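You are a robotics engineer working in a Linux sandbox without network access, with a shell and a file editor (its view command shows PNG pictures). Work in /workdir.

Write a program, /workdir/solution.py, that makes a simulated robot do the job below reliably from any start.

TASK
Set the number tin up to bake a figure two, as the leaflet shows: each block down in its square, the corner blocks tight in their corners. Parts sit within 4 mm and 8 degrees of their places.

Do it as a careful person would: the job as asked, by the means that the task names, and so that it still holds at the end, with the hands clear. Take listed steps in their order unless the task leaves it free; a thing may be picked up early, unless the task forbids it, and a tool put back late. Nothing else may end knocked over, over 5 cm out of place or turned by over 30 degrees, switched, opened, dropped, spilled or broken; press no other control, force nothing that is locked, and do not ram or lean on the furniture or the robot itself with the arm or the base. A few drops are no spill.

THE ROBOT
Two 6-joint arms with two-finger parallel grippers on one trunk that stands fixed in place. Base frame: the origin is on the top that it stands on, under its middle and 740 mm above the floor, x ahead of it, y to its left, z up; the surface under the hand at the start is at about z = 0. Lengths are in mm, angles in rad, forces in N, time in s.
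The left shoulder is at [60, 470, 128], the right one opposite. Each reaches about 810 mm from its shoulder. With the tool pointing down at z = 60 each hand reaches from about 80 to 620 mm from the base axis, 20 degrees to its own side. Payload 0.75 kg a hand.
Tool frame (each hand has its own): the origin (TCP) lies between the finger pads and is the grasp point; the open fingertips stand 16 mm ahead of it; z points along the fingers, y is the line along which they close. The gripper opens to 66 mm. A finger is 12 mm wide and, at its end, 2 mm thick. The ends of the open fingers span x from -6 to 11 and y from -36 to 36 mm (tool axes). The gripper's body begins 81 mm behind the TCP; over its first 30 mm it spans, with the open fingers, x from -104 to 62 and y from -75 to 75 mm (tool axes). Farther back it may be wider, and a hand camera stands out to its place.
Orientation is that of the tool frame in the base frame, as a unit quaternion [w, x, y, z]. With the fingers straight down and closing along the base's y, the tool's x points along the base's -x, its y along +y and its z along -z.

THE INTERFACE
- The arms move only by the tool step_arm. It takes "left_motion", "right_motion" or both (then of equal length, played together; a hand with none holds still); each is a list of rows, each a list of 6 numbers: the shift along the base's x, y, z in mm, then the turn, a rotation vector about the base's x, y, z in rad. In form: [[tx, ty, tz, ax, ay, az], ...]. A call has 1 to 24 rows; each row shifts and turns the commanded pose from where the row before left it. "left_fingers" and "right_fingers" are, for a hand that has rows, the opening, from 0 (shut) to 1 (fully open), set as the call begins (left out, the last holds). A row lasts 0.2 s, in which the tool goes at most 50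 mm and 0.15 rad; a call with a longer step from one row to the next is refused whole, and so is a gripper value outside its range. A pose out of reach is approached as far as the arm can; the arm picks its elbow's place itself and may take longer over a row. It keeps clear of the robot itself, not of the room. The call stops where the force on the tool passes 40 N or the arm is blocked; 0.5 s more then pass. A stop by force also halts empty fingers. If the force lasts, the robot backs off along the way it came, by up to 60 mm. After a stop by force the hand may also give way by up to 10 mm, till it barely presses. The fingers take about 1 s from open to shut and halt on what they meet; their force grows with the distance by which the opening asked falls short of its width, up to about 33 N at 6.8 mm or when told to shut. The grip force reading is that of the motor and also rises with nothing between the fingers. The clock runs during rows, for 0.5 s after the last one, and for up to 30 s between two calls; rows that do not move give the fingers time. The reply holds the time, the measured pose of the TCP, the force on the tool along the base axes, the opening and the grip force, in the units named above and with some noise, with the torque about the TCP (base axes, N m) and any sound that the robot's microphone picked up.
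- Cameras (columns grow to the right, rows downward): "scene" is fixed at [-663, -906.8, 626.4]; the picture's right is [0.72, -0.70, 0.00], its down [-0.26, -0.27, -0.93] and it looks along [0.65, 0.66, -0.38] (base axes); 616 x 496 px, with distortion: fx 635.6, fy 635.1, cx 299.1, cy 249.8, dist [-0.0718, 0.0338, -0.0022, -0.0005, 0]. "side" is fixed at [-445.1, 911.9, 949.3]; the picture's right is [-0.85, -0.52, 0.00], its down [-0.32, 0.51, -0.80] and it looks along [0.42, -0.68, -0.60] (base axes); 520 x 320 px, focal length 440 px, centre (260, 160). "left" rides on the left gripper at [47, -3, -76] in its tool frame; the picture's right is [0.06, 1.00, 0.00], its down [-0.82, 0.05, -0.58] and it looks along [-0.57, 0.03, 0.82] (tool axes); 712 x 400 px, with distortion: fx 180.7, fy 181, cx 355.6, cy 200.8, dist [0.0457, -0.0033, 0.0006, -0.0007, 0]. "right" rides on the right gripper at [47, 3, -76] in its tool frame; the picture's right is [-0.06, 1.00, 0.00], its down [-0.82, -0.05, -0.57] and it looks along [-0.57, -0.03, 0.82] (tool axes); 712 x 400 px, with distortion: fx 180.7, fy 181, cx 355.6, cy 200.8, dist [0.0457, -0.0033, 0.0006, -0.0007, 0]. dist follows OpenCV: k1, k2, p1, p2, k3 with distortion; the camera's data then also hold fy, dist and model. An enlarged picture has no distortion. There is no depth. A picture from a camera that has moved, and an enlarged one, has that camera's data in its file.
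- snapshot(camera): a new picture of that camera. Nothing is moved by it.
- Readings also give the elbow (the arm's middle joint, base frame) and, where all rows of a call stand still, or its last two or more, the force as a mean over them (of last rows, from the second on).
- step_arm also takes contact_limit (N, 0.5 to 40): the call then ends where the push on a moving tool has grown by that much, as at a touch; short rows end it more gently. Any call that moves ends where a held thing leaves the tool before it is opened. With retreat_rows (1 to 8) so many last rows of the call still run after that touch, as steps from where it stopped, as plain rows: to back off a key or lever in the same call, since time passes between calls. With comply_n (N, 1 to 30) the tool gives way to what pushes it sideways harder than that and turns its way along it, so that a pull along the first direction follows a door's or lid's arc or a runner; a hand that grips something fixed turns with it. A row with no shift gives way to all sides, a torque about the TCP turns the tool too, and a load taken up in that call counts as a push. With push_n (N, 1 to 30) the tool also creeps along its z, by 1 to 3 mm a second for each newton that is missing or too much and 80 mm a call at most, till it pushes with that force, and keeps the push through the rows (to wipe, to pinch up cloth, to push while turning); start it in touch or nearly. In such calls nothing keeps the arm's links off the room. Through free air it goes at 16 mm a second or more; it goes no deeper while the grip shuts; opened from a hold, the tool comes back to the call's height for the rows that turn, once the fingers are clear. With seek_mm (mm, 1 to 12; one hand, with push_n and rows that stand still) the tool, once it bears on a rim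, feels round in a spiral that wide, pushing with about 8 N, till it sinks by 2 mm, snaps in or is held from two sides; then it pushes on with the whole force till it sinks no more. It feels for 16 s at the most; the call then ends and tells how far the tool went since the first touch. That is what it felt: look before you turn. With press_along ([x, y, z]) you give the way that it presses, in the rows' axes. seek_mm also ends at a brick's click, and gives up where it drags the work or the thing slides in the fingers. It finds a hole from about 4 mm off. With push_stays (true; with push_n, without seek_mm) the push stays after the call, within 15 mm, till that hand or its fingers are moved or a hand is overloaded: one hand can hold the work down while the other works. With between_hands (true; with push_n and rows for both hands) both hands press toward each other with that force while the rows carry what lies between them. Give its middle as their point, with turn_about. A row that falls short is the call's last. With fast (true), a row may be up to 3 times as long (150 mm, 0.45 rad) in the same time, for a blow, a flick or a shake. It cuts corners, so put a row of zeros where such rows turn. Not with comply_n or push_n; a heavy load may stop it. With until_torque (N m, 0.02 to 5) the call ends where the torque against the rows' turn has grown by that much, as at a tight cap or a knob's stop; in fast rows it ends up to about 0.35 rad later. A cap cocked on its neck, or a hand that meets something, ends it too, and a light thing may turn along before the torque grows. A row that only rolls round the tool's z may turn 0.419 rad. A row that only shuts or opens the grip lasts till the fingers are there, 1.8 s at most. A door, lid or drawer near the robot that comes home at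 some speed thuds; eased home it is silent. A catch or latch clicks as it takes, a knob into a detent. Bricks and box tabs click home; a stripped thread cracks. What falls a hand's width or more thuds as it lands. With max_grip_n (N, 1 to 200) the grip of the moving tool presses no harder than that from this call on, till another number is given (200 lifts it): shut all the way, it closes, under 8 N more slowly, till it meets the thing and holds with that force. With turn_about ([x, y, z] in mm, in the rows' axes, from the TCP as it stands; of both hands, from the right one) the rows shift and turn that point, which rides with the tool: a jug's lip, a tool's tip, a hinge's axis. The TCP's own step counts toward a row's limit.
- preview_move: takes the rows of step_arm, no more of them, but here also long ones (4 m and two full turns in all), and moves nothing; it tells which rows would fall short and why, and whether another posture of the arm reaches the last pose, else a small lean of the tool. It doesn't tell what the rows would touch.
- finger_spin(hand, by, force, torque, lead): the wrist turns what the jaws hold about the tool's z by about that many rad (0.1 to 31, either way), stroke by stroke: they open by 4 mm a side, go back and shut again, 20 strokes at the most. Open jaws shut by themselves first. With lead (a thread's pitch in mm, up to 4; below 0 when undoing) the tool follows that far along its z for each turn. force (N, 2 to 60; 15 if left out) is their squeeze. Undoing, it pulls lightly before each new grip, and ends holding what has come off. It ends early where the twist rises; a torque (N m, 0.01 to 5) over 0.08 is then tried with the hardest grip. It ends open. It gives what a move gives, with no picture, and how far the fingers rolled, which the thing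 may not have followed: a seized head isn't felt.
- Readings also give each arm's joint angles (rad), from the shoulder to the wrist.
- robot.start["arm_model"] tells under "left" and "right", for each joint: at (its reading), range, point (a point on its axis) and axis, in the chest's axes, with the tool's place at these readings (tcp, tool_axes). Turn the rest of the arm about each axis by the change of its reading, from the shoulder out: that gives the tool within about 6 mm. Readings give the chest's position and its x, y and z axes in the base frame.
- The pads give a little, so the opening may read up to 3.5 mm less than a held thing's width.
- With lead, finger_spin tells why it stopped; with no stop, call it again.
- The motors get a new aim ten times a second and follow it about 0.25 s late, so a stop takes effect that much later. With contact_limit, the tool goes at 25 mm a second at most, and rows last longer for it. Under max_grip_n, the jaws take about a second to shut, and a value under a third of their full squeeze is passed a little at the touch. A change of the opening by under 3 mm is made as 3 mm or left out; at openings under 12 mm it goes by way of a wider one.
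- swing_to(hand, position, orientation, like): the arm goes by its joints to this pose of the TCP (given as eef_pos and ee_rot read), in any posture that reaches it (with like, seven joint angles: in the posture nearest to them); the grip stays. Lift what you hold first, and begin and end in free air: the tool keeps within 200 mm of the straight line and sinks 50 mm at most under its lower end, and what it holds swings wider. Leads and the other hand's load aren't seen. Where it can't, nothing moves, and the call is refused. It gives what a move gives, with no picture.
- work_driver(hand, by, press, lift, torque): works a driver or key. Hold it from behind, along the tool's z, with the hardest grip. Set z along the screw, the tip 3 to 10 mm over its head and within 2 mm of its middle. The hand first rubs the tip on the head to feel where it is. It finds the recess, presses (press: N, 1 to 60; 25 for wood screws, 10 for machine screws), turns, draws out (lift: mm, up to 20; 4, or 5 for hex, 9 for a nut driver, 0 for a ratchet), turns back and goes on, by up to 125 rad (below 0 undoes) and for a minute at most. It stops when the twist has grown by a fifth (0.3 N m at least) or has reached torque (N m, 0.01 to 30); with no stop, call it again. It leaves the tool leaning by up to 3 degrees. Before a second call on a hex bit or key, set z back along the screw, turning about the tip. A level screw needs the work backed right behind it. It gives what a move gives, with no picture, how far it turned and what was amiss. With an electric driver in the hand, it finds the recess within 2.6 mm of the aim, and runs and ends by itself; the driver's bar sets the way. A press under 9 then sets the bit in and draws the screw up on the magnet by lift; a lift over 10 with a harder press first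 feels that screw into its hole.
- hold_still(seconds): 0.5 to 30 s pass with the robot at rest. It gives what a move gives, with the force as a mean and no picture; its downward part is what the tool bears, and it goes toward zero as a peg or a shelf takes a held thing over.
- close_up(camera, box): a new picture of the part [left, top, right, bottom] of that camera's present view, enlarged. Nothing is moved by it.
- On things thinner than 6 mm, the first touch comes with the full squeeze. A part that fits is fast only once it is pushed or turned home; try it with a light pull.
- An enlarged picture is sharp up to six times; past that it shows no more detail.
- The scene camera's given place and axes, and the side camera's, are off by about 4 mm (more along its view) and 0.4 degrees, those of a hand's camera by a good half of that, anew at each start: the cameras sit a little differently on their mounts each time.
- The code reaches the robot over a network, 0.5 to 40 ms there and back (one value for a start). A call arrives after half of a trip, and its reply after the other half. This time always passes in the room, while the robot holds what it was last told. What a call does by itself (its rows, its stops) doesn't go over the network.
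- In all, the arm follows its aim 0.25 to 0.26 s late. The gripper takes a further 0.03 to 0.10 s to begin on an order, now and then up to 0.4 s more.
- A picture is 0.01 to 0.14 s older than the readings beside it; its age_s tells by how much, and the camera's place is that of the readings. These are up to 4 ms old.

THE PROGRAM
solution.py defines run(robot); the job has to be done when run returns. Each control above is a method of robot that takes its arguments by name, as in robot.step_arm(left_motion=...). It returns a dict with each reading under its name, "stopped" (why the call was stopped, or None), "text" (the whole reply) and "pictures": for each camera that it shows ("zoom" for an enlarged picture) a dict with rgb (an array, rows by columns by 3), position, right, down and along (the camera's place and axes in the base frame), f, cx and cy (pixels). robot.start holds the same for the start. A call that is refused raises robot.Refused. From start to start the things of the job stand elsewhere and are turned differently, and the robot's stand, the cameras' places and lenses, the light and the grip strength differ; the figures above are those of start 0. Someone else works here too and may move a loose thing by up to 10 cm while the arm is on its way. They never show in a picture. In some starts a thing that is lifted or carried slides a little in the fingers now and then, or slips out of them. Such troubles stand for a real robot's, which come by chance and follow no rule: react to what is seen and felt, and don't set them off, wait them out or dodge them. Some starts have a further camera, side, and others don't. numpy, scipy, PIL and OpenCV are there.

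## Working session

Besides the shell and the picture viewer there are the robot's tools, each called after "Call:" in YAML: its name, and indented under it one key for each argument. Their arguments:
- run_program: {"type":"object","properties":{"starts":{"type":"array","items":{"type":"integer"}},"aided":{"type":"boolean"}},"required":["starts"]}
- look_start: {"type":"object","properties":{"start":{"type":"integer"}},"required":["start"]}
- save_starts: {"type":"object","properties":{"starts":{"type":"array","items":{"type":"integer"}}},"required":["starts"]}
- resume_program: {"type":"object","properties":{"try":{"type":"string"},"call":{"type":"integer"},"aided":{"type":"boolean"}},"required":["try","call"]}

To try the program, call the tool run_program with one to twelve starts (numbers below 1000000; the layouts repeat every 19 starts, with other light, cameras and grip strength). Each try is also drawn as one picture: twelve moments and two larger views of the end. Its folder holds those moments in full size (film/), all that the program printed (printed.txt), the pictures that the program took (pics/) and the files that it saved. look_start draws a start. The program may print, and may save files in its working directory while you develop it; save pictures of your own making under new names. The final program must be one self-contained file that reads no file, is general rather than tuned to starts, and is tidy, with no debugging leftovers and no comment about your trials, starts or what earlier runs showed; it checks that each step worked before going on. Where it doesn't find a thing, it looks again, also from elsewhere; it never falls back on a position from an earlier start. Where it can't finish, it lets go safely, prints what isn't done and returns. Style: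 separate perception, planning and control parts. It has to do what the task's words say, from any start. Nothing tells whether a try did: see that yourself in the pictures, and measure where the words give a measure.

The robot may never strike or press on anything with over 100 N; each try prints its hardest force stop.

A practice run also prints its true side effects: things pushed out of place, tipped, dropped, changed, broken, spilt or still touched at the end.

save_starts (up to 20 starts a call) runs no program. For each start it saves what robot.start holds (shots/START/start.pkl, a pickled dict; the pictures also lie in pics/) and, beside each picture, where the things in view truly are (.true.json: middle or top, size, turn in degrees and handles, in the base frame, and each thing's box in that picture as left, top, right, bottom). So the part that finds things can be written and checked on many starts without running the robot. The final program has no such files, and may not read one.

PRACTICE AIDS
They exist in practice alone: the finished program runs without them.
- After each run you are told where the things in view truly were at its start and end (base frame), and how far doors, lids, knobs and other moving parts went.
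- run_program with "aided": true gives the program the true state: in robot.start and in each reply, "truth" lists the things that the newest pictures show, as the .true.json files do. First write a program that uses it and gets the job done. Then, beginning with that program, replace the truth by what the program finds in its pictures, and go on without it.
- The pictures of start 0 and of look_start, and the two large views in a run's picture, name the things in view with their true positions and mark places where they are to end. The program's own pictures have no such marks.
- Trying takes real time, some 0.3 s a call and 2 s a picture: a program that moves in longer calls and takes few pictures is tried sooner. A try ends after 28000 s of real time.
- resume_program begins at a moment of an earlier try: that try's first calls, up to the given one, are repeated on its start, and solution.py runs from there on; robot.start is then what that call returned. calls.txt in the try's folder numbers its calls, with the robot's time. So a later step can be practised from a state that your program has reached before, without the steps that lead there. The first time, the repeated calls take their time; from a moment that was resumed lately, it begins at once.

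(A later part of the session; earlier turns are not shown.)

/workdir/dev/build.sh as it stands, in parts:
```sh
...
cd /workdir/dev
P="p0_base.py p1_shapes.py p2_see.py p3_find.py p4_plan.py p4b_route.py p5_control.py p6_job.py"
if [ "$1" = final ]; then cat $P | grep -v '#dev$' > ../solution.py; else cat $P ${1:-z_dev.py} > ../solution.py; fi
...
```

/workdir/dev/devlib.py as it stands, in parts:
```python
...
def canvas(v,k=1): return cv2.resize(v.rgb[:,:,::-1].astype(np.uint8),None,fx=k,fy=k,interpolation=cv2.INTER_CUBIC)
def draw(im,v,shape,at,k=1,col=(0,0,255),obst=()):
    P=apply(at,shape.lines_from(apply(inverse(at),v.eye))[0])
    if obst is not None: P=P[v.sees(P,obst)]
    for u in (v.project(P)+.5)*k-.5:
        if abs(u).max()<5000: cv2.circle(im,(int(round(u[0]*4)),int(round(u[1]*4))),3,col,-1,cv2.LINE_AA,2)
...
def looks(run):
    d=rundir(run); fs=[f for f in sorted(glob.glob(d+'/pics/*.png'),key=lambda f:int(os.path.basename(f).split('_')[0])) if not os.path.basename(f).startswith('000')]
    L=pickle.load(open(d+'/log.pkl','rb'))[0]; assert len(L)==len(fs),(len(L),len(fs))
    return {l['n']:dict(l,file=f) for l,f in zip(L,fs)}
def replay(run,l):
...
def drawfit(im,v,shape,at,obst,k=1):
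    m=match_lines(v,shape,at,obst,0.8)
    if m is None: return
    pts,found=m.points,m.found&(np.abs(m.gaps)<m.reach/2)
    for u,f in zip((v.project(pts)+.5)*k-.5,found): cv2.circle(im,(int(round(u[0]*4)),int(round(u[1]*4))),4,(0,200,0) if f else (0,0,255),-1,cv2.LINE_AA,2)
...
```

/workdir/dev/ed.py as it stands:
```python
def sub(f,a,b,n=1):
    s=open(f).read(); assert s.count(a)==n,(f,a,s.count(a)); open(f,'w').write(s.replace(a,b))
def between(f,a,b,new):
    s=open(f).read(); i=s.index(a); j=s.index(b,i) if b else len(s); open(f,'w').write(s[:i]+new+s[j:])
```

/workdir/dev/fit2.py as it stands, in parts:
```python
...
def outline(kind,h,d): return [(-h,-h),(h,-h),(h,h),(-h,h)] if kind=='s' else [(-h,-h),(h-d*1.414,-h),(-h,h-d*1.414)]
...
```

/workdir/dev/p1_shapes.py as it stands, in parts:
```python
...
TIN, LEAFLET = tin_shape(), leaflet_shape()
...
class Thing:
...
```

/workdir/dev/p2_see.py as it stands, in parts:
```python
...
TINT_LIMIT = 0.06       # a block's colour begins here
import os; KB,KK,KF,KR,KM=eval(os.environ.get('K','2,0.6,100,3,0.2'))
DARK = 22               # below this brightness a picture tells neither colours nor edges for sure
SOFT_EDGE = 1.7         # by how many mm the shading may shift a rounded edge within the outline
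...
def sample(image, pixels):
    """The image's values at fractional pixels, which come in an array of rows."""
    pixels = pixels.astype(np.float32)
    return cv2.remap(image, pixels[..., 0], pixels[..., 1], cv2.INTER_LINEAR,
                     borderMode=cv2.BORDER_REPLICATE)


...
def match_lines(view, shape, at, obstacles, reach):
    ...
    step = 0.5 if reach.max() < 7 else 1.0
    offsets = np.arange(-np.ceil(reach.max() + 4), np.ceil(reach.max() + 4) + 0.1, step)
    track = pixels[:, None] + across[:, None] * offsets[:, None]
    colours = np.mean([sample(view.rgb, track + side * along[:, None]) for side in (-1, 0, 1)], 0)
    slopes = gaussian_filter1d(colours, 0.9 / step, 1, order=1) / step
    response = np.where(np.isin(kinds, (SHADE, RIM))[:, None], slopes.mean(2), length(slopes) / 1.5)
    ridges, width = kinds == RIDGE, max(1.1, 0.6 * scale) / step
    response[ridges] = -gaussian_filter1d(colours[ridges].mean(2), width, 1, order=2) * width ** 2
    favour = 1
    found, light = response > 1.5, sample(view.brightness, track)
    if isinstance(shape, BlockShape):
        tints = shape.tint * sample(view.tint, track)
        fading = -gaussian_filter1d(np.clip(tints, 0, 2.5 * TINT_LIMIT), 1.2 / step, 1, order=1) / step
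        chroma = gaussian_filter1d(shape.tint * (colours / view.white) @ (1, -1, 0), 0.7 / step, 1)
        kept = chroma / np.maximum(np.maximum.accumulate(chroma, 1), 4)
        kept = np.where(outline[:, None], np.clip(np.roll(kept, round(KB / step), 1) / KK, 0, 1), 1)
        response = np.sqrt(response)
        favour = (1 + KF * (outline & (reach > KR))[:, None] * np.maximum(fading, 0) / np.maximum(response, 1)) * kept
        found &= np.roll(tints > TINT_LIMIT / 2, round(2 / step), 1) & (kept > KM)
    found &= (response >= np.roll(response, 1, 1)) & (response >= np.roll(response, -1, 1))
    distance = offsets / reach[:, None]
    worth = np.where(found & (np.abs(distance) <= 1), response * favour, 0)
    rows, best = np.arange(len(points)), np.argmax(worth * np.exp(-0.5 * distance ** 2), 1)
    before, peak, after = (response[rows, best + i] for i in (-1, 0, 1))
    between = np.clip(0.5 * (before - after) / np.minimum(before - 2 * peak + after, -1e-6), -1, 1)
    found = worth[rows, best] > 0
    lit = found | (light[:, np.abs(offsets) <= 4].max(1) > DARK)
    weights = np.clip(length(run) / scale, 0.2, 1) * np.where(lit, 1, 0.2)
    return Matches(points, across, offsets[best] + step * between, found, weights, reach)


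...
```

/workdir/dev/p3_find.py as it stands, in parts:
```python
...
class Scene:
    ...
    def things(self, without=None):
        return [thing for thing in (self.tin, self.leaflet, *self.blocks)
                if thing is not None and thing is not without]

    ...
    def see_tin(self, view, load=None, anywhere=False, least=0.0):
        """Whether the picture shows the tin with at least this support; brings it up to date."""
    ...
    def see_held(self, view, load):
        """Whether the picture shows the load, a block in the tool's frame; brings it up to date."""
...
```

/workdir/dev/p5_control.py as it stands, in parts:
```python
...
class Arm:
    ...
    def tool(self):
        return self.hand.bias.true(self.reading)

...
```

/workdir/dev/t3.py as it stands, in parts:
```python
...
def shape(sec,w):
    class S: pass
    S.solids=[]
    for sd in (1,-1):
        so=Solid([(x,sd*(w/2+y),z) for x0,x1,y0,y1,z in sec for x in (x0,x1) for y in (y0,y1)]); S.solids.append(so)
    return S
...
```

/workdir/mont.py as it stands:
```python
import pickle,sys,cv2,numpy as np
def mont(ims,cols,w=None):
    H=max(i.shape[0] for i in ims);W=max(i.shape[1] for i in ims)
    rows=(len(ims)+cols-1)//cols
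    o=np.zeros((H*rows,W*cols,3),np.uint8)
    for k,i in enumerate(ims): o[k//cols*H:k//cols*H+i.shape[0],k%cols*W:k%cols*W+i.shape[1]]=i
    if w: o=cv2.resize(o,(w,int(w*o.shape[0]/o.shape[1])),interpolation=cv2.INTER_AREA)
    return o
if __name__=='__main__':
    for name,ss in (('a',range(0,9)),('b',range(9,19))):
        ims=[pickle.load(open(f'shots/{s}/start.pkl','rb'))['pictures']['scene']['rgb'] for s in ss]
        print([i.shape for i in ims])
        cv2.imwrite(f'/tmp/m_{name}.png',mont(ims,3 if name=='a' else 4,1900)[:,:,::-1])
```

```bash
cd /workdir/dev; cat p6_job.py z_dev.py
```

```text
class Worker:
    """Takes the hands about, looks with them, and handles one block at a time."""

    def __init__(self, robot):
        link, start = Link(robot), robot.start
        self.hands = [Hand(side, start["arm_model"][side], np.array(start["chest position"]))
                      for side in ("right", "left")]
        self.arms = {hand: Arm(link, hand) for hand in self.hands}
        self.busy = self.arms[self.hands[0]]        # the arm that moved last
        self.scene = Scene(robot_itself(self.hands))

    def travel(self, arm, tool):
        self.busy, arm.goal = arm, tool
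        way = plan_travel(arm.hand, arm.aim, tool, arm.opening, arm.load, self.scene.obstacles())
        if way is None:
            raise Trouble(f"the {arm.side} arm has no clear way")
        arm.travel(way)

    def rest(self, arm):
        if length(arm.tool[:3, 3] - resting_pose(arm.hand)[:3, 3]) > 40:
            self.travel(arm, resting_pose(arm.hand))

    def go(self, arm, tool):
        """Takes one hand to a pose, after the other one has made way."""
        for other in self.arms.values():
            if other is not arm:
                self.rest(other)
        self.travel(arm, tool)

    def look_at(self, target, distance, arm=None, lowest=130.0, prefer=None, box=STRIP):
        """A picture of a point from above, by this arm or by the better placed one; or None."""
        arms = [arm] if arm else sorted(
            self.arms.values(), key=lambda arm: -target @ arm.hand.outward - 60 * (arm is self.busy))
        for share in (1, 0.85, 0.7):
            for arm in arms:
                tool = plan_look(arm.hand, arm.tool, target, share * distance,
                                 self.scene.obstacles(), lowest, prefer)
                if tool is not None:
                    self.go(arm, tool)
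                    return arm.look(box)
        return None

    def find_tin(self, arm, view=None):
        """Searches for the tin in this picture, then in others; returns the one that shows it."""
        scene, out = self.scene, arm.hand.outward
        middle = scene.tin.pose[:3, 3] if scene.tin else 280 * X
        views = (self.look_at(middle + offset, 370, arm, 200 if scene.leaflet else 270, out)
                 for offset in (0 * X, 70 * out, -70 * out, -70 * X, 70 * X))
        for view in chain([view], views):
            if view is not None and scene.see_tin(view, arm.load, anywhere=True):
                return view
        raise Trouble("the tin is not to be seen")

    def watch(self, arm, block, within, all_round=False):
        """Looks that a block is still within so many mm of where the hand is going for it."""
        scene, view = self.scene, arm.look()
        if scene.holds(block.middle):
            scene.see_tin(view)
        before, hidden = block.pose, scene.shown_share(view, block) < 0.45
        seen = block in scene.see_blocks(view) if all_round else scene.see_block(view, block)
        if not seen and (all_round or not hidden):
            scene.blocks = [other for other in scene.blocks if other is not block]
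            raise Trouble(f"the {block.shape.name} is no longer where it was")
        if length(apply(block.pose, block.shape.inside) - apply(before, block.shape.inside)).max() > within:
            raise Trouble(f"the {block.shape.name} has moved")

    def grip(self, arm, block, width):
        opening = arm.opening
        arm.set_fingers(0)
        print("   width", arm.opening)  #dev
        if abs(arm.opening + 1.5 - width) > 4:
            arm.set_fingers(opening)
            raise Trouble(f"the fingers missed the {block.shape.name}")
        self.scene.blocks.remove(block)
        arm.load = Thing(block.shape, inverse(arm.tool) @ block.pose)

    def let_go(self, arm):
        """Opens the fingers where they are; returns the block."""
        block = Thing(arm.load.shape, arm.tool @ arm.load.pose)
        arm.set_fingers(KNOB_OPENING if arm.opening < 25 else FULL_OPENING)
        arm.load = None
        self.scene.blocks.append(block)
        return block

    def lift(self, arm):
        """Takes the load straight up to the height at which it is carried."""
        rise = CARRY - Thing(arm.load.shape, arm.tool @ arm.load.pose).lowest
        if rise > 8:
            arm.move(shifted(arm.tool, 6 * Z), shifted(arm.tool, rise * Z))

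    def pick(self, start):
        arm, block, grasp = self.arms[start.hand], start.block, start.grasp
        block.pose = start.twin
        arm.set_fingers(float(grasp.openings))
        self.go(arm, backed(block.pose @ grasp.tools, 70))
        self.watch(arm, block, 30, all_round=True)
        things, floor = self.scene.obstacles(block), min(block.lowest, BOARD_TOP)
        if gripper_room(block.pose @ grasp.tools, grasp.openings, things, floor) < -2:
            raise Trouble(f"the hand has no room at the {block.shape.name}")
        arm.move(backed(block.pose @ grasp.tools, 25))
        self.watch(arm, block, 12)
        for _ in range(3):
            arm.move(block.pose @ grasp.tools, step=12)
            self.watch(arm, block, 8)
            miss = np.abs(apply(inverse(arm.tool) @ block.pose @ grasp.tools, PAD) - PAD)
            print("   grasp miss", miss.round(1))  #dev
            if np.all(miss < (1.7, 2.2, 2.2)):
                break
        if miss.max() > 4.5:
            raise Trouble(f"the hand does not get to the {block.shape.name}")
        self.grip(arm, block, grasp.widths)
        self.lift(arm)
        self.scene.see_held(arm.look(), arm.load)

    def holding_at(self, arm, at):
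        """The tool's pose that has the load at a pose in the tin's frame."""
        return self.scene.tin.pose @ at @ inverse(arm.load.pose)

    def sight(self, arm, aim, least=0.0):
        """Looks at the load and the tin; returns how far the load is off a pose in the tin's frame."""
        view = arm.look()
        if not self.scene.see_held(view, arm.load):
            raise Trouble("the held block is not to be seen")
        if not self.scene.see_tin(view, arm.load, least=least):
            raise Trouble("the tin is not where it was")
        at = self.scene.in_tin(view.tool @ arm.load.pose)
        print(f"   z {aim[2, 3]:.0f}: off aim {difference(aim, at)[0].round(1)} {(difference(aim, at)[1] / DEG).round(1)}")  #dev
        return length(apply(at, arm.load.shape.inside) - apply(aim, arm.load.shape.inside)).max()

    def bring(self, arm, *poses, step=20.0, touch=False):
        """Moves the load through poses in the tin's frame."""
        arm.move(*(self.holding_at(arm, at) for at in poses), step=step, touch=touch)

    def lower_into_tin(self, arm, at):
        """Carries the load to a pose in the tin's frame, coming from straight above."""
        height = Thing(arm.load.shape, at).lowest
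        high, rim = (shifted(at, (above - height) * Z) for above in (CARRY, TIN_RIM + 10))
        self.go(arm, self.holding_at(arm, high))
        self.sight(arm, high, least=0.78)
        for _ in range(3):
            self.bring(arm, rim)
            if self.sight(arm, rim) < 5:
                break
        arm.settle(self.holding_at(arm, shifted(rim, -2 * Z)), arm.load.middle, (1.5, 4))
        self.bring(arm, at, step=12)
        if self.sight(arm, at) > 8:
            raise Trouble("the block met something on its way into the tin")

    def set_down(self, arm, place):
        """Sets the load down from just above its place, and pushes a corner block home."""
        over = place.entry(OVER_RIBS, 0)
        if self.sight(arm, over) > 10:
            raise Trouble("the block does not get over its place")
        arm.settle(self.holding_at(arm, over), arm.load.pose[:3, 3], (0.6, 2))
        print("   settled", (self.scene.in_tin(arm.tool @ arm.load.pose)[:3, 3] - over[:3, 3]).round(1))  #dev
        down = place.entry(TIN_FLOOR - 2, 0)
        self.bring(arm, down, step=4, touch=True)
        print("   pressed", (self.scene.in_tin(arm.tool @ arm.load.pose)[:3, 3] - place.pose[:3, 3]).round(1))  #dev
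        if place.shape is CORNER:
            self.bring(arm, shifted(down, (*np.multiply(place.home, 2.5), 1)), step=2, touch=True)
        if self.sight(arm, place.pose) > 12:
            raise Trouble("the block does not go down")

    def sits(self, view, place, block, slack=1.0):
        """Whether a picture shows a block down in a place."""
        scene = self.scene
        return (scene.see_tin(view) and scene.see_block(view, block, 0.55)
                and place.seats(scene.in_tin(block.pose), slack))

    def insert(self, arm, place):
        """Puts the load into its place; while it comes to lie on a rib, it is lifted and set anew."""
        self.lower_into_tin(arm, place.entry(OVER_RIBS + 5))
        self.bring(arm, *(place.entry(OVER_RIBS + 5 * share, share) for share in (0.75, 0.5, 0.25, 0)), step=4)
        for tries_left in range(5, -1, -1):
            self.set_down(arm, place)
            block = self.let_go(arm)
            if self.sits(arm.look(), place, block) or not tries_left:
                break
            self.grip(arm, block, 2 * KNOB_RADIUS)
            arm.move(shifted(arm.tool, 6 * Z), step=4)
        arm.move(backed(arm.tool, 45))
        if not self.sits(arm.look(), place, block, 1.25):
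            raise Trouble(f"the {place.name} does not sit right")
        self.scene.placed[place] = block

    def park(self, arm, at):
        """Sets the load down at a pose, in the tin or beside it."""
        if self.scene.holds(at[:3, 3]):
            at = self.scene.in_tin(at)
            self.lower_into_tin(arm, shifted(at, 10 * Z))
            tool = self.holding_at(arm, shifted(at, -1.5 * Z))
        else:
            self.go(arm, shifted(at, CARRY * Z) @ inverse(arm.load.pose))
            self.scene.see_held(arm.look(), arm.load)
            tool = at @ inverse(arm.load.pose)
            arm.move(shifted(tool, 14 * Z))
        arm.move(tool, step=4, touch=True)
        block = self.let_go(arm)
        arm.move(backed(arm.tool, 45))
        self.scene.see_block(arm.look(), block)

    def set_aside(self, arm):
        at = plan_aside(self.scene, arm.hand, arm.load, arm.opening)
        if at is None:
            raise Trouble("there is no room to set the block down")
        self.park(arm, at)

    def get_clear(self, arm):
        """Draws a hand up and away from whatever it was at."""
        arm.relax()
        if arm.load is not None and arm.opening < KNOB_RADIUS:
            arm.load = None
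        if arm.load is not None:
            self.lift(arm)
        elif arm.tool[2, 3] < 135:
            back = backed(arm.tool, 35)
            arm.move(back, shifted(back, max(140 - back[2, 3], 0) * Z))


# ======================================================================================
# The job
# ======================================================================================

ROUNDS = 50             # steps, failed ones included, before the job is given up
SEARCHES = 6


class Job:
    """Fills the places in the leaflet's order, and finds its way back after a failed step."""

    def __init__(self, robot):
        self.worker = Worker(robot)
        self.scene, self.hands = self.worker.scene, self.worker.hands
        self.failures = 0       # in a row
        self.searches = 0
        self.searched = False   # since anything last went wrong
        self.lost_at = None     # where that was

    def survey(self):
        """Looks over the table with each hand, and finds where its fingers really are."""
        worker, scene, pictures = self.worker, self.scene, []
        for arm in worker.arms.values():
            out = arm.hand.outward
            views = [worker.look_at(280 * X + y * out, 370, arm, 270, out) for y in (370, 200, 40)]
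            views = [view for view in views if view is not None]
            arm.white = np.median([view.white for view in views], 0)
            arm.hand.bias.offset += find_fingers(views)
            views[-1].locate()
            worker.find_tin(arm, views[-1])
            pictures += views[::-1]
        scene.leaflet = self.find_leaflet()
        for view in pictures:
            view.locate()
            scene.see_blocks(view)

    def find_leaflet(self):
        """The leaflet; if it cannot be made out, the hands keep off all the room behind the tin."""
        tin = self.scene.tin
        for offset in ((230, 50, 0), (230, -50, 0), (190, 130, 0), (190, -130, 0)):
            view = self.worker.look_at(tin.pose[:3, 3] + offset, 400, None, 285, -X, None)
            fit = view and find_leaflet(view, tin)
            print("leaflet", offset, fit and (fit.pose[:3, 3].round(), round(yaw_of(fit.pose) / DEG), fit.hits, round(fit.support, 2)))  #dev
            if fit:
                return Thing(LEAFLET, fit.pose)
        return Thing(LEAFLET, tin.pose @ pose((2.5 * PITCH + 20) * X))

    def search(self):
        """Looks all over the table till no block is missing, first where one most likely is."""
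        scene = self.scene
        self.searches, self.searched = self.searches + 1, True
        fellows = [block.middle for block in scene.loose(scene.missing()[0])]
        likely = self.lost_at if self.lost_at is not None else np.mean(fellows or [280 * X], 0)
        spots = grid((90, 270, 450), (-440, -220, 0, 220, 440), [0])
        spots = spots[room_around(spots + 5 * Z, scene.fixtures, -100) > 0]
        for spot in spots[np.argsort(length(spots - likely))]:
            view = self.worker.look_at(spot, 340) if scene.missing() else None
            if view is not None:
                scene.see_blocks(view, thorough=True)

    def inspect(self):
        """Looks whether the placed blocks still sit right, and for loose ones in the tin."""
        worker, scene = self.worker, self.scene
        view = worker.look_at(scene.tin.pose[:3, 3], 300, prefer=worker.busy.hand.outward)
        if view is None or not scene.see_tin(view, least=0.78):
            view = worker.find_tin(worker.busy, view)
        doubtful = [place for place, block in scene.placed.items()
                    if not (scene.see_block(view, block) and place.seats(scene.in_tin(block.pose), 1.5))]
        unsure = {place: scene.placed.pop(place) for place in doubtful}
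        scene.see_blocks(view, thorough=True)
        for place in FIGURE_TWO:
            for block in scene.loose(place.shape):
                near = length(place.miss(scene.in_tin(block.pose))[0]) < 6
                if place not in scene.placed and near and (place in unsure or place is self.next_place()):
                    view = worker.look_at(block.middle, 190, lowest=110, prefer=None)
                    if view is not None and worker.sits(view, place, block, 1.25):
                        scene.placed[place] = block

    def next_place(self):
        return next((place for place in FIGURE_TWO if place not in self.scene.placed), None)

    def fetch(self, place):
        """Takes up a block for a place or, if one is in that place's way, sets it aside."""
        worker, scene = self.worker, self.scene
        home = apply(scene.tin.pose, place.pose[:3, 3])
        strays = sorted((block for block in scene.loose() if scene.holds(block.middle)),
                        key=lambda block: length(block.middle - home))
        blocks = [block for block in strays if block.shape is place.shape][:1] or scene.loose(place.shape)
        in_the_way = [block for block in strays if block not in blocks
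                      and place.is_blocked_by(block.shape, scene.in_tin(block.pose))]
        if not blocks:
            raise Trouble(f"no {place.shape.name} block is to be found")
        start = (cheapest_start(self.hands, scene, in_the_way) if in_the_way
                 else plan_start(self.hands, scene, blocks, place))
        print(f"{place.name}: {start.hand.side} cost {start.cost:.1f} width {start.grasp.widths} tilt {angle_between(start.grasp.tools[:3, 2], -Z) / DEG:.0f} from {start.block.middle.round()} leaning {tilt_of(start.block.pose) / DEG:.0f}")  #dev
        if not np.isfinite(start.cost):
            scene.blocks.remove(start.block)
            raise Trouble(f"no hand can take the {start.block.shape.name} block")
        worker.pick(start)
        if in_the_way:
            worker.set_aside(worker.busy)

    def deliver(self, arm, place):
        plan = plan_delivery(self.hands, self.scene, arm.hand, arm.load, arm.opening, place)
        if plan is None:
            raise Trouble("the block cannot be taken anywhere as it is held")
        arm.load.pose, stop = plan
        print("   to", "its place" if stop is None else (stop[:3, 3].round(), round(tilt_of(stop) / DEG)))  #dev
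        if stop is None:
            self.worker.insert(arm, place)
        else:
            self.worker.park(arm, stop)

    def recover(self):
        """Gets the hand clear after a failed step, and looks how things stand."""
        worker, scene, arm = self.worker, self.scene, self.worker.busy
        self.lost_at, self.searched = apply(arm.tool, PAD) * (1, 1, 0), False
        arm.hand.mishaps.append(arm.goal)
        worker.get_clear(arm)
        if scene.leaflet is None:
            return
        if arm.load is not None:
            if self.failures < 2 and arm.load.shape is self.next_place().shape:
                scene.see_held(arm.look(), arm.load)
                worker.find_tin(arm)
                return
            worker.set_aside(arm)
        if scene.tin.distance(self.lost_at + 25 * Z) < 90:
            self.inspect()
        if not scene.holds(self.lost_at):
            view = worker.look_at(self.lost_at, 320)
            if view is not None:
                scene.see_blocks(view, thorough=True)

    def advance(self):
        """Takes the next step; returns whether the job is done."""
        worker, scene, place = self.worker, self.scene, self.next_place()
        if scene.leaflet is None:
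            self.survey()
        if place is None:
            self.inspect()
            return self.next_place() is None
        if worker.busy.load is None:
            if scene.missing() and not self.searched and self.searches < SEARCHES:
                self.search()
            self.fetch(place)
        if worker.busy.load is not None:
            self.deliver(worker.busy, place)
        return False

    def finish(self):
        """Leaves both hands empty and clear of everything, as far as that can be done."""
        worker = self.worker
        for arm in sorted(worker.arms.values(), key=lambda arm: arm is not worker.busy):
            for _ in range(3):
                try:
                    worker.get_clear(arm)
                    if arm.load is not None:
                        worker.set_aside(arm)
                    worker.rest(arm)
                    break
                except Trouble as trouble:
                    print(f"While clearing away: {trouble}.")

    def run(self):
        done = False
        for _ in range(ROUNDS):
            try:
                if self.failures:
                    self.recover()
                done = self.advance()
                self.failures = 0
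            except Trouble as trouble:
                self.failures += 1
                print(f"Trying again: {trouble}.")
            if done or self.failures > 7:
                break
        self.finish()
        if not done:
            empty = [place.name for place in FIGURE_TWO if place not in self.scene.placed]
            print("Not done:", ", ".join(empty) or "the last look at the tin")


def run(robot):
    Job(robot).run()


import pickle, time, traceback
class Rec:
    def __init__(s,robot): s.r=robot; s.start=robot.start; s.Refused=robot.Refused; s.last=robot.start; s.moves=[]; s.n=0
    def step_arm(s,**k):
        s.last=s.r.step_arm(**k); s.n+=1; s.moves.append((s.n,k,{a:b for a,b in s.last.items() if a!='pictures'})); return s.last
    def snapshot(s,**k): s.n+=1; s.pic=s.r.snapshot(**k); return s.pic
    def close_up(s,**k): s.n+=1; s.pic=s.r.close_up(**k); return s.pic
LOOKS=[]
_look=Arm.look
def look(arm,*a,**k):
    v=_look(arm,*a,**k); r=arm.link.robot; sc=JOB.scene; b=arm.hand.bias
    pic=dict(list(r.pic['pictures'].values())[0]); del pic['rgb']
    nm={SQUARE:'S',CORNER:'C',TIN:'T',LEAFLET:'L'}
    LOOKS.append(dict(n=r.n,side=arm.side,pic=pic,reading=v.reading,opening=v.opening,white=v.white,bias=(b.sag.copy(),b.rise,b.offset.copy()),
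        things=[(nm[t.shape],t.pose.copy(),t in sc.placed.values()) for t in sc.things()],load=arm.load and (nm[arm.load.shape],arm.load.pose.copy()),truth=r.pic.get('truth')))
    print(f'    [pic {r.n}]'); return v
Arm.look=look
def run(robot):
    global JOB
    import builtins
    robot=Rec(robot); out=open('log.txt','w'); keep=builtins.print; t0=time.time()
    def pr(*a):
        keep(*a,file=out); out.flush()
        if str(a[0]).startswith(('Trying','While','Not done')): keep(*a)
    globals()['print']=pr
    np.set_printoptions(suppress=True)
    try:
        JOB=Job(robot); JOB.run()
    except Exception: keep(traceback.format_exc()[-900:]); pr(traceback.format_exc())
    keep('calls',robot.n,'looks',len(LOOKS),'real s',round(time.time()-t0))
    pickle.dump((LOOKS,robot.moves),open('log.pkl','wb'))
```

```bash
cd /workdir/dev; cat p5_control.py; cat sumry.py bench.py t14.py t19.py t20.py ed.py devlib.py
```

```text
# ======================================================================================
# Control
# ======================================================================================

FRICTION = np.array([2, 14.5, 3.5, 3, 2, 2.5]) * 1e-3    # how far each joint trails its command
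JITTER = 0.003                                      # by how much a joint's resting place varies
ROW_SHIFT, ROW_TURN = 34.0, 0.1                     # the most that a row of a way covers
STRIP = (178, 0, 534, 200)                          # the free part of a hand's picture


class Trouble(Exception):
    """A step did not go as planned."""


def droop(joints):
    """By how much the arm's weight keeps its joints from their command."""
    upper, fore = np.sin(joints[1]), np.sin(joints[1] + joints[2])
    return np.array([0, 17 * upper + 10 * fore, 10 * fore, 0, 0, 0]) * -1e-3


class Link:
    """The robot and its newest readings, which tell of both arms."""

    def __init__(self, robot):
        self.robot, self.readings = robot, robot.start

    def step(self, **orders):
        try:
            self.readings = self.robot.step_arm(**orders)
        except self.robot.Refused as refusal:
            raise Trouble(f"a move was refused: {refusal}") from refusal
        if self.readings["stopped"]:
            raise Trouble(f"a move was stopped: {self.readings['stopped']}")


class Arm:
    """Moves one hand, leading each joint by what its friction makes it trail."""

    def __init__(self, link, hand):
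        self.link, self.hand, self.side = link, hand, hand.side
        self.wanted = self.joints       # the joints that were last asked for
        self.command = self.wanted + droop(self.wanted)     # what the motors are taken to aim at
        self.goal = self.tool           # the pose that it last set out for
        self.touching = False
        self.load = None                # the block that it holds, in the tool's frame
        self.white = None               # the colour of grey things in its camera

    @property
    def reading(self):
        w, x, y, z = self.link.readings[f"{self.side}_ee_rot"]
        return pose(self.link.readings[f"{self.side}_eef_pos"],
                    Rotation.from_quat([x, y, z, w]).as_matrix())

    @property
    def tool(self):
        return self.hand.bias.true(self.reading)

    @property
    def aim(self):
        """The pose that was last asked for; it differs from the tool's while that presses."""
        return self.hand.tool_at(self.wanted)

    @property
    def joints(self):
        return self.hand.joints_at(self.reading)

    @property
    def opening(self):
        return float(self.link.readings[f"{self.side}_gripper_width"])

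    def drive(self, commands):
        """Takes the motors' aim through rows of joints."""
        rows = []
        for command in commands:
            shift, spin = difference(self.hand.reading_at(self.command), self.hand.reading_at(command))
            parts = int(max(length(shift) / 49, length(spin) / 0.148)) + 1
            rows += [(np.r_[shift, spin] / parts).tolist()] * parts
            self.command = command
        rows += [[0.0] * 6] * 2
        try:
            for i in range(0, len(rows), 24):
                self.link.step(**{f"{self.side}_motion": rows[i:i + 24]})
        except Trouble:
            self.wanted, self.command, self.touching = self.joints, self.joints + droop(self.joints), False
            raise

    def follow(self, way, touch=False):
        """Goes through rows of joints. With touch, the way may end against something.

        A free arm learns from each miss. One that touches something does not, so that it
        never presses harder from move to move.
        """
        way = np.vstack([self.wanted, way])
        start, commands = self.joints, []
        lead = (self.command - droop(self.wanted) - self.wanted) * self.touching
        moving = np.minimum(np.ptp(way, axis=0) / JITTER, 1)
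        for before, joints in zip(way, way[1:]):
            heading = np.sign(joints - before) * (np.abs(joints - before) > 1e-5)
            lead = np.where(heading, (1 - moving) * lead * self.touching + moving * heading * FRICTION, lead)
            commands.append(joints + lead + droop(joints))
        self.drive(commands)
        self.wanted, self.touching = way[-1], touch
        if not touch:
            gain = min(0.45 + 2 * np.abs(self.joints - start).max(), 0.9)
            self.command = self.command - gain * np.clip(self.wanted - self.joints, -0.03, 0.03)
            self.wanted = self.joints

    def relax(self):
        """Stops pressing, and stays where it is."""
        if self.touching:
            self.drive([self.joints + droop(self.joints)])
            self.wanted, self.touching = self.joints, False

    def travel(self, way):
        """Follows a finely spaced way of joints, easing in and out."""
        poses = self.hand.reading_at(way)
        steps = [difference(a, b) for a, b in zip(poses, poses[1:])]
        done = np.cumsum([0] + [max(length(shift) / ROW_SHIFT, length(spin) / ROW_TURN, 1e-6)
                                for shift, spin in steps])
        count = int(np.ceil(done[-1])) + 2
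        pace = np.minimum(np.minimum(np.arange(count) + 1, count - np.arange(count)), 2)
        marks = np.cumsum(pace) / pace.sum() * done[-1]
        self.follow(np.stack([np.interp(marks, done, column) for column in way.T], -1))

    def move(self, *tools, step=20.0, touch=False):
        """Goes in straight lines through these poses of the tool, step mm a row."""
        at, poses, self.goal = self.aim, [], tools[-1]
        for tool in tools:
            shift, spin = difference(at, tool)
            count = int(np.ceil(max(length(shift) / step, length(spin) / (0.004 * step + 0.02), 1)))
            poses += [blend(at, tool, (i + 1) / count) for i in range(count)]
            at = tool
        way = self.hand.joints_for(np.array(poses))
        if np.abs(np.diff(np.vstack([self.wanted, way]), axis=0)).max() > 1.0:
            raise Trouble(f"the {self.side} arm has no straight way there")
        self.follow(way, touch)

    def settle(self, tool, point, within, tries=3):
        """Moves to a pose, and again till a point of the tool's frame is level with its place.

        within tells by how many mm it may be off sideways and in height.
        """
        for _ in range(tries):
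            miss = apply(self.tool, point) - apply(tool, point)
            if length(miss[:2]) > within[0] or abs(miss[2]) > within[1]:
                self.move(tool)

    def set_fingers(self, opening):
        self.relax()
        self.link.step(**{f"{self.side}_motion": [[0.0] * 6] * 3,
                          f"{self.side}_fingers": opening / FULL_OPENING})
        self.wanted = self.joints

    def look(self, box=STRIP):
        """A picture of the hand's camera: a part of it enlarged, or with box None all of it."""
        if box is None:
            picture = self.link.robot.snapshot(camera=self.side)["pictures"][self.side]
        else:
            picture = self.link.robot.close_up(camera=self.side, box=list(box))["pictures"]["zoom"]
        opening = self.opening + (1.5 if self.load else 0)
        return View(picture, self.reading, opening, self.hand.bias, self.white)

import sys,re,glob
def rundir(run): return sorted(glob.glob(f'/workdir/runs/{run}' if '_' in run else f'/workdir/runs/*_start{run}'))[-1]
sq=lambda s:re.sub(r'\[ ','[',re.sub(r'\.(?=[ \]])','',re.sub(' +',' ',s.strip()))).replace(' ]',']')
for run in sys.argv[1:]:
    print('==',run); pic=0
    for l in open(rundir(run)+'/log.txt'):
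        l=l.rstrip()
        if l.startswith('    [pic'): pic=l[9:-1]
        elif l.startswith('      seat'): print(f' S{pic}',sq(l.split(':')[1]),end='')
        elif not l.startswith('    '):
            if l.startswith(('   z','   grasp miss','   width','   to its','   settled','   pressed')): continue
            elif l.startswith('   '): print(' |',sq(l),end='')
            else: print(f'\n@{pic}',sq(l)[:110],end='')
    print()
from devlib import *
import devlib
devlib.print=lambda *a:None
say=lambda *a:sys.stdout.write(' '.join(map(str,a))+'\n')
def true_blocks(l):
    T=l['truth'] or []; tin=[t for t in T if t['name']=='number tin']
    if not tin: return []
    F=flat_pose(*tin[0]['centre'][:2],0,wrap(tin[0]['yaw']+90,180)*DEG); out=[]
    for t in T:
        if t['name'].endswith('tin block') and t['tilt']==0 and t['centre'][2]==37:
            out.append((SQUARE if t['name'][0]=='s' else CORNER,inverse(F)@flat_pose(*t['centre'][:2],4,t['yaw']*DEG)))
    return [(s,p) for s,p in out if abs(p[0,3])<110 and abs(p[1,3])<60]
def build(runs):
    D=[]
    for run in runs:
        for n,l in looks(run).items():
            tb=true_blocks(l)
            if not tb or l['white'] is None: continue
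            v,sc,load=replay(run,l)
            if sc.tin is None or sc.tin.distance(v.tool[:3,3]*(1,1,0)+25*Z)>80 or not sc.see_tin(v,load,least=.8): continue
            D.append((run,n,dict(l,bias=(v.bias.sag,v.bias.rise,v.bias.offset)),sc.tin.pose,tb))
    return D
def items(D):
    for run,n,l,tin,tb in D:
        v,sc,load=replay(run,l); sc.tin.pose=tin; sc.placed={}; sc.blocks=[Thing(s,tin@p) for s,p in tb]; true=list(sc.blocks)
        if load:
            h=Thing(load.shape,v.tool@load.pose)
            if min(length(b.middle-h.middle) for b in true)>14: sc.blocks.append(h)
        for b in true:
            if sc.shown_share(v,b)<0.55: continue
            d=length(apply(b.pose,b.shape.knob+58*Z)-apply(v.tool,PAD))
            kind='held' if d<12 and load else 'open' if d<12 else 'back' if d<62 and v.tool[2,3]>85 else 'far' if v.tool[2,3]>190 else 'side'
            yield run,n,v,sc,b,kind
if __name__=='__main__':
    if sys.argv[1]=='build': D=build(sys.argv[2:]); pickle.dump(D,open('/tmp/bench.pkl','wb')); say(len(D)); sys.exit()
    D=pickle.load(open('/tmp/bench.pkl','rb')); rng=np.random.default_rng(0); R={}
    for run,n,v,sc,b,kind in items(D):
        if kind=='side' and rng.random()<0.75: continue
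        t=b.pose; b.pose=shifted(turned(t,rng.normal(0,1.2*DEG,3),b.middle),rng.normal(0,1,3)); ok=sc.see_block(v,b,0.55)
        s,r=difference(sc.in_tin(t),sc.in_tin(b.pose)); b.pose=t
        R.setdefault((b.shape.name,kind),[]).append((ok,length(s[:2]),s[2],length(r[:2])/DEG,abs(r[2])/DEG,f'{run[-2:]}:{n}'))
    for k in sorted(R):
        a=np.array([r[:5] for r in R[k]],float); bad=[r[5] for r in R[k] if not r[0] or r[2]>1.8 or r[3]>2]
        say(k,len(a),'ok %.2f xy %.2f z %.2f+-%.2f tilt %.2f yaw %.2f'%(a[:,0].mean(),np.sqrt((a[:,1]**2).mean()),a[:,2].mean(),a[:,2].std(),np.sqrt((a[:,3]**2).mean()),np.sqrt((a[:,4]**2).mean())),'bad',len(bad),*bad[:4])
from devlib import *
run=sys.argv[1]; L=looks(run); ims=[]
for n in map(int,sys.argv[2:]):
    v,sc,load=replay(run,L[n]); im=canvas(v); held=[]
    if load:
        sc.see_held(v,load); held=[Thing(load.shape,v.tool@load.pose)]
        if sc.holds(held[0].middle): sc.see_tin(v,False,held)
        held=[Thing(load.shape,v.tool@load.pose)]; drawfit(im,v,load.shape,held[0].pose,sc.things())
    else:
        for b in sc.blocks:
            if sc.shown_share(v,b)>0.4: sc.see_block(v,b); drawfit(im,v,b.shape,b.pose,sc.things(b))
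    if sc.tin: drawfit(im,v,TIN,sc.tin.pose,sc.blocks+held)
    cv2.putText(im,str(n),(5,20),0,0.7,(0,255,255),2); ims.append(im)
cv2.imwrite('/tmp/v.png',mont(ims,2))
from devlib import *
import devlib
devlib.print=lambda *a:None
ims=[]; out=[]
for a in sys.argv[1:]:
    run,ns=a.split(':'); L=looks(run)
    for n in map(int,ns.split(',')):
        l=L[n]; v,sc,load=replay(run,l); k=2; im=canvas(v,k); im=(255*(im/255.)**0.6).astype(np.uint8)
        if load: sc.see_held(v,load); sc.see_tin(v,load); b=Thing(load.shape,v.tool@load.pose); ob=sc.things()
        else: sc.see_tin(v); b=min(sc.blocks,key=lambda b:length(b.middle-v.tool[:3,3])); sc.see_block(v,b); ob=sc.things(b)
        drawfit(im,v,b.shape,b.pose,ob,k); r=sc.in_tin(b.pose); S=BlockSearch(v,b.shape,ob)
        out.append(f'{run}:{n} fit {apply(r,(0,0,33)).round(1)} yaw {yaw_of(r)/DEG:.1f} tilt {tilt_of(r)/DEG:.1f} w {S.worth(S.refit(b.pose,1.3,.01,.3)):.2f} true {true_rel(l,v,sc,b.pose)}')
        u=v.project(b.middle); x=int(np.clip(u[0],150,562)); y=int(np.clip(u[1],130,270)); im=im[(y-130)*k:(y+130)*k,(x-150)*k:(x+150)*k].copy(); cv2.putText(im,f'{run}:{n}',(5,20),0,0.7,(0,255,255),2); ims.append(im)
sys.stdout.write('\n'.join(out)+'\n'); cv2.imwrite('/tmp/v.png',mont(ims,3))
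from bench import *
D=pickle.load(open('/tmp/bench.pkl','rb')); ims=[]
want=[(a.split(':')[0],int(n)) for a in sys.argv[1:] for n in a.split(':')[1].split(',')]
for run,n,v,sc,b,kind in items([d for d in D if (d[0].split('start')[1],d[1]) in want]):
    if kind in('side',) or b.shape is SQUARE and kind=='far': continue
    t=b.pose; S=BlockSearch(v,b.shape,sc.things(b)); A=fit_shape(v,b.shape,t,S.obstacles,2,(1.5,1.5,.2,.003,.003,.03)); B=S.refit(t,4,.1)
    d=lambda f:(difference(sc.in_tin(t),sc.in_tin(f.pose))[0].round(1),(difference(sc.in_tin(t),sc.in_tin(f.pose))[1]/DEG).round(1),round(S.worth(f),2))
    say(run,n,kind,d(A),d(B)); k=3; im=canvas(v,k); im=(255*(im/255.)**0.6).astype(np.uint8); drawfit(im,v,b.shape,A.pose,S.obstacles,k)
    u=v.project(b.middle+15*Z); x=int(np.clip(u[0],150,562)); y=int(np.clip(u[1],100,300)); im=im[(y-100)*k:(y+100)*k,(x-150)*k:(x+150)*k].copy(); cv2.putText(im,f'{run}:{n}',(5,20),0,0.7,(0,255,255),2); ims.append(im)
cv2.imwrite('/tmp/v.png',mont(ims,2))
def sub(f,a,b,n=1):
    s=open(f).read(); assert s.count(a)==n,(f,a,s.count(a)); open(f,'w').write(s.replace(a,b))
def between(f,a,b,new):
    s=open(f).read(); i=s.index(a); j=s.index(b,i) if b else len(s); open(f,'w').write(s[:i]+new+s[j:])
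import sys,pickle,json,glob,time,os
sys.path.insert(0,'/workdir')
for f in sorted(glob.glob('/workdir/dev/p[0-9]*_*.py')): exec(compile(open(f).read(),f,'exec'))
from mont import mont
np.set_printoptions(precision=2,suppress=True,linewidth=200)
def rotq(q): return Rotation.from_quat([q[1],q[2],q[3],q[0]]).as_matrix()
def rview(r,h,p,offset=np.zeros(3)):
    T=pose(r[h+'_eef_pos'],rotq(r[h+'_ee_rot'])); return View(p,T,T@pose(offset),offset,r[h+'_gripper_width'])
def start(i): return pickle.load(open(f'/workdir/shots/{i}/start.pkl','rb'))
def canvas(v,k=1): return cv2.resize(v.rgb[:,:,::-1].astype(np.uint8),None,fx=k,fy=k,interpolation=cv2.INTER_CUBIC)
def draw(im,v,shape,at,k=1,col=(0,0,255),obst=()):
    P=apply(at,shape.lines_from(apply(inverse(at),v.eye))[0])
    if obst is not None: P=P[v.sees(P,obst)]
    for u in (v.project(P)+.5)*k-.5:
        if abs(u).max()<5000: cv2.circle(im,(int(round(u[0]*4)),int(round(u[1]*4))),3,col,-1,cv2.LINE_AA,2)
def truth(s):
    out=[]
    for f in sorted(glob.glob(f'/workdir/shots/{s%19}/pics/000_*.true.json')):
        for t in json.load(open(f))['things']:
            if not any(o['name']==t['name'] and o['centre']==t['centre'] for o in out): out.append(t)
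    return out
SH=dict(S=SQUARE,C=CORNER,T=TIN,L=LEAFLET)
def rundir(run): return glob.glob(f'/workdir/runs/{run}' if '_' in run else f'/workdir/runs/*_start{run}')[-1] if '_' in run else sorted(glob.glob(f'/workdir/runs/*_start{run}'))[-1]
def looks(run):
    d=rundir(run); fs=[f for f in sorted(glob.glob(d+'/pics/*.png'),key=lambda f:int(os.path.basename(f).split('_')[0])) if not os.path.basename(f).startswith('000')]
    L=pickle.load(open(d+'/log.pkl','rb'))[0]; assert len(L)==len(fs),(len(L),len(fs))
    return {l['n']:dict(l,file=f) for l,f in zip(L,fs)}
def replay(run,l):
    f=l['file']; b=Bias(); b.sag,b.rise,b.offset=l['bias']
    v=View(dict(l['pic'],rgb=cv2.imread(f)[:,:,::-1]),l['reading'],l['opening'],b,l['white']); sc=Scene([])
    for k,p,pl in l['things']:
        t=Thing(SH[k],p.copy())
        if k=='T': sc.tin=t
        elif k=='L': sc.leaflet=t
        else:
            sc.blocks.append(t)
            if pl: sc.placed[len(sc.placed)]=t
    return v,sc,l['load'] and Thing(SH[l['load'][0]],l['load'][1].copy())
def drawfit(im,v,shape,at,obst,k=1):
    m=match_lines(v,shape,at,obst,0.8)
    if m is None: return
    pts,found=m.points,m.found&(np.abs(m.gaps)<m.reach/2)
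    for u,f in zip((v.project(pts)+.5)*k-.5,found): cv2.circle(im,(int(round(u[0]*4)),int(round(u[1]*4))),4,(0,200,0) if f else (0,0,255),-1,cv2.LINE_AA,2)
def true_rel(l,v,sc,at):
    """truth of the block nearest to pose `at`, in the true tin's frame"""
    T=l['truth'] or []; tin=[t for t in T if t['name']=='number tin']
    if not tin: return None
    F=flat_pose(*tin[0]['centre'][:2],0,wrap(tin[0]['yaw']+90,180)*DEG); me=apply(sc.in_tin(at),(0,0,33))
    B=[(apply(inverse(F),t['centre']),t) for t in T if t['name'].endswith('tin block')]
    c,t=min(B,key=lambda b:length(b[0]-me)); return c,t['yaw']-yaw_of(F)/DEG,t['tilt'],t['foot_top_z']
```

```bash
cd /workdir/dev; python - <<'E'
from ed import *
f='p2_see.py'
sub(f,"import os; KB,KK,KF,KR,KM=eval(os.environ.get('K','2,0.6,100,3,0.2'))\n","")
between(f,"    favour = 1\n","    distance = offsets / reach","""    found, favour = response > 1.5, 1
    if isinstance(shape, BlockShape):
        response = np.sqrt(response)
        tints = shape.tint * sample(view.tint, track)
        fading = -gaussian_filter1d(np.clip(tints, 0, 2.5 * TINT_LIMIT), 1.2 / step, 1, order=1) / step
        favour = 1 + 100 * (outline & (reach > 3))[:, None] * np.maximum(fading, 0) / np.maximum(response, 1)
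        # An outline lies where the block's colour ends, not beyond a dark gap.
        colour = gaussian_filter1d(shape.tint * (colours / view.white) @ (1, -1, 0), 0.7 / step, 1)
        kept = np.roll(colour / np.maximum(np.maximum.accumulate(colour, 1), 4), round(2 / step), 1)
        kept = np.where(outline[:, None], np.clip(kept / 0.6, 0, 1), 1)
        favour = favour * kept
        found &= np.roll(tints > TINT_LIMIT / 2, round(2 / step), 1) & (kept > 0.2)
    found &= (response >= np.roll(response, 1, 1)) & (response >= np.roll(response, -1, 1))
""")
sub(f,"    lit = found | (light[:, np.abs(offsets) <= 4].max(1) > DARK)","    lit = found | (sample(view.brightness, track[:, np.abs(offsets) <= 4]).max(1) > DARK)")
E
time python bench.py run; for s in 12 3 7; do grep -n -B6 "not where it was" /workdir/runs/013_start$s/log.txt | cut -c1-150; done
```

```text
('corner', 'back') 26 ok 1.00 xy 1.92 z -1.06+-0.95 tilt 2.25 yaw 0.51 bad 4 t7:295 t7:413 t3:348 t3:666
('corner', 'far') 55 ok 1.00 xy 1.70 z -1.07+-2.07 tilt 1.59 yaw 0.44 bad 10 12:387 t7:405 t7:480 t3:627
('corner', 'held') 4 ok 1.00 xy 1.82 z -1.44+-2.47 tilt 1.82 yaw 1.19 bad 1 t7:162
('corner', 'open') 48 ok 1.00 xy 1.80 z 0.21+-2.45 tilt 2.17 yaw 0.64 bad 10 t7:165 t7:177 t7:189 t7:439
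('corner', 'side') 22 ok 1.00 xy 1.74 z -1.45+-1.10 tilt 1.26 yaw 0.40 bad 3 t3:826 t3:878 t3:878
('square', 'back') 29 ok 1.00 xy 0.94 z -0.17+-1.01 tilt 0.96 yaw 0.38 bad 2 12:139 t3:74
('square', 'far') 73 ok 1.00 xy 1.26 z -1.40+-0.99 tilt 1.10 yaw 0.32 bad 5 t3:155 t3:294 t3:432 t3:535
('square', 'held') 3 ok 1.00 xy 0.85 z -0.97+-1.35 tilt 1.14 yaw 0.38 bad 0
('square', 'open') 18 ok 1.00 xy 1.06 z 0.18+-0.92 tilt 1.54 yaw 0.33 bad 3 t7:241 t3:72 t3:840
('square', 'side') 89 ok 1.00 xy 1.82 z 0.31+-1.97 tilt 1.75 yaw 0.48 bad 19 12:122 12:163 t7:146 t7:313
44-      held worth 0.75 moved [-1.   0.4  2.5] [-0.5  0.6  0.8]
45-   to its place
46-    [pic 29]
47-      held worth 0.84 moved [ 0.6 -0.4  0. ] [ 0.1 -0.3 -0.2]
48-      tin near hits 175 support 0.65
49-      tin hits 214 support 0.74 moved [-10.1   1.2  -1.5] [ 3.9 -1.  -0.4]
50:Trying again: the tin is not where it was.
218-      held worth 0.73 moved [ 0.1 -0.1  0.2] [0.1 0.  0. ]
219-      tin hits 80 support 0.99 moved [ 0.8 -0.3 -0.2] [ 0.1  0.  -0.4]
220-   z 60: off aim [ 1.6  0.  -0.9] [-0.4 -0.3  0.6]
221-    [pic 151]
222-      held worth 0.69 moved [-0.2 -0.3  0.1] [ 0.  -0.  -0.2]
223-      tin hits 28 support 0.98 moved [ 1.2 -0.2 -0.1] [-0.1  0.  -0.5]
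224:Trying again: the tin is not where it was.
--
236-      held worth 0.80 moved [ 0.   0.1 -0.2] [ 0.1 -0.2  0.3]
237-      tin hits 83 support 0.99 moved [ 0.8  0.  -0.2] [ 0.   0.1 -0.4]
238-   z 60: off aim [ 0.4 -0.9  2.4] [ 0.1 -0.5 -0. ]
239-    [pic 163]
240-      held worth 0.73 moved [-0.5 -0.1 -0.2] [ 0.1 -0.2 -0.3]
241-      tin hits 27 support 0.99 moved [ 1.1 -0.1 -0. ] [-0.1  0.  -0.4]
242:Trying again: the tin is not where it was.
340-      tin anywhere hits 175 support 0.72 at [296. 181. -10.]
341-   to its place
342-    [pic 222]
343-      held worth 0.84 moved [-1.  -0.   0.5] [-0.2 -0.6  0.3]
344-      tin near hits 22 support 0.21
345-      tin hits 41 support 0.44 moved [-19.7   4.7   3.2] [ 5.9 -2.1 -1.5]
346:Trying again: the tin is not where it was.
real	0m28.742s
user	0m28.267s
sys	0m0.522s
```

```bash
cd /workdir/dev; cat > t21.py <<'E'
from devlib import *
ims=[]
for a in sys.argv[1:]:
    run,ns=a.split(':'); L=looks(run)
    for n in map(int,ns.split(',')):
        v,sc,load=replay(run,L[n]); im=canvas(v); held=[]; print('--',a,n,'tool',v.tool[:3,3].round(),L[n]['side'])
        if load:
            sc.see_held(v,load); held=[Thing(load.shape,v.tool@load.pose)]; drawfit(im,v,load.shape,held[0].pose,sc.things())
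        if sc.tin:
            draw(im,v,TIN,sc.tin.pose,1,(255,120,0),sc.blocks+held)
            sc.see_tin(v,load); held=[Thing(load.shape,v.tool@load.pose)] if load else []
            drawfit(im,v,TIN,sc.tin.pose,sc.blocks+held)
        cv2.putText(im,f'{run}:{n}',(5,20),0,0.7,(0,255,255),2); ims.append(im)
cv2.imwrite('/tmp/v.png',mont(ims,2))
E
python t21.py 12:29 3:151 7:222,162; sed -n 325,350p /workdir/runs/013_start7/log.txt | cut -c1-160
```

```text
-- 12:29 29 tool [327.  58. 165.] left
      held worth 0.81 moved [ 0.5 -0.4  0.2] [ 0.1 -0.2 -0.2]
      tin near hits 175 support 0.64
      tin hits 214 support 0.74 moved [-10.1   1.2  -1.5] [ 3.9 -1.  -0.4]
-- 3:151 151 tool [328.  22.  84.] right
      held worth 0.63 moved [-2.9 -3.3  0.1] [ 2.9 -2.3 -1.1]
      tin hits 28 support 0.97 moved [ 1.2 -0.2 -0.1] [-0.1  0.  -0.5]
-- 7:222,162 222 tool [442. 253. 170.] left
      held worth 0.86 moved [-1.   0.1  0.7] [-0.4 -0.5  0.3]
      tin near hits 22 support 0.21
      tin hits 41 support 0.44 moved [-19.7   4.7   3.2] [ 5.9 -2.1 -1.5]
-- 7:222,162 162 tool [441. 139.  70.] left
      held worth 0.80 moved [-0.1 -0.4  0. ] [0.3 0.1 0.1]
      tin near hits 51 support 0.80
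      tin hits 60 support 0.92 moved [ 1.2  1.7 -6.7] [-2.5 -2.1 -1.2]
   z 4: off aim [-2.7 -3.5  7.6] [-1.8  4.9  0.2]
    [pic 213]
      tin hits 51 support 0.88 moved [0.1 0.5 0. ] [-0.   0.1 -0.2]
      corner at [433. 138.  35.] worth 0.81 moved [-0.4 -0.3  1.1] [ 1.7 -1.5 -1.1]
      seat top left corner: [-3.1 -3.9  8.8] [ 0.   3.6 -0.8]
   width 13.3
    [pic 216]
      held worth 0.85 moved [-0.6 -0.1  0.5] [ 1.3  1.4 -4.3]
      tin near hits 36 support 0.74
      tin hits 45 support 0.79 moved [-3.  -3.9 -1. ] [ 4.7 -2.7  3.5]
   z 10: off aim [ 1.3 -2.3 -5.2] [-7.4  7.1 -0.8]
Trying again: the block does not get over its place.
    [pic 218]
      held worth 0.80 moved [-0.6 -0.8  1.9] [ 0.3 -0.8 -0.5]
    [pic 220]
      tin anywhere hits 175 support 0.72 at [296. 181. -10.]
   to its place
    [pic 222]
      held worth 0.84 moved [-1.  -0.   0.5] [-0.2 -0.6  0.3]
      tin near hits 22 support 0.21
      tin hits 41 support 0.44 moved [-19.7   4.7   3.2] [ 5.9 -2.1 -1.5]
Trying again: the tin is not where it was.
    [pic 224]
      held worth 0.85 moved [-0.2  0.8  0.2] [-0.1  0.1 -0.1]
    [pic 230]
      corner at [178.  18.  29.] worth -0.14 moved [-1.7  5.2  1.7] [ 3.9 -1.7 -2.6]
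```

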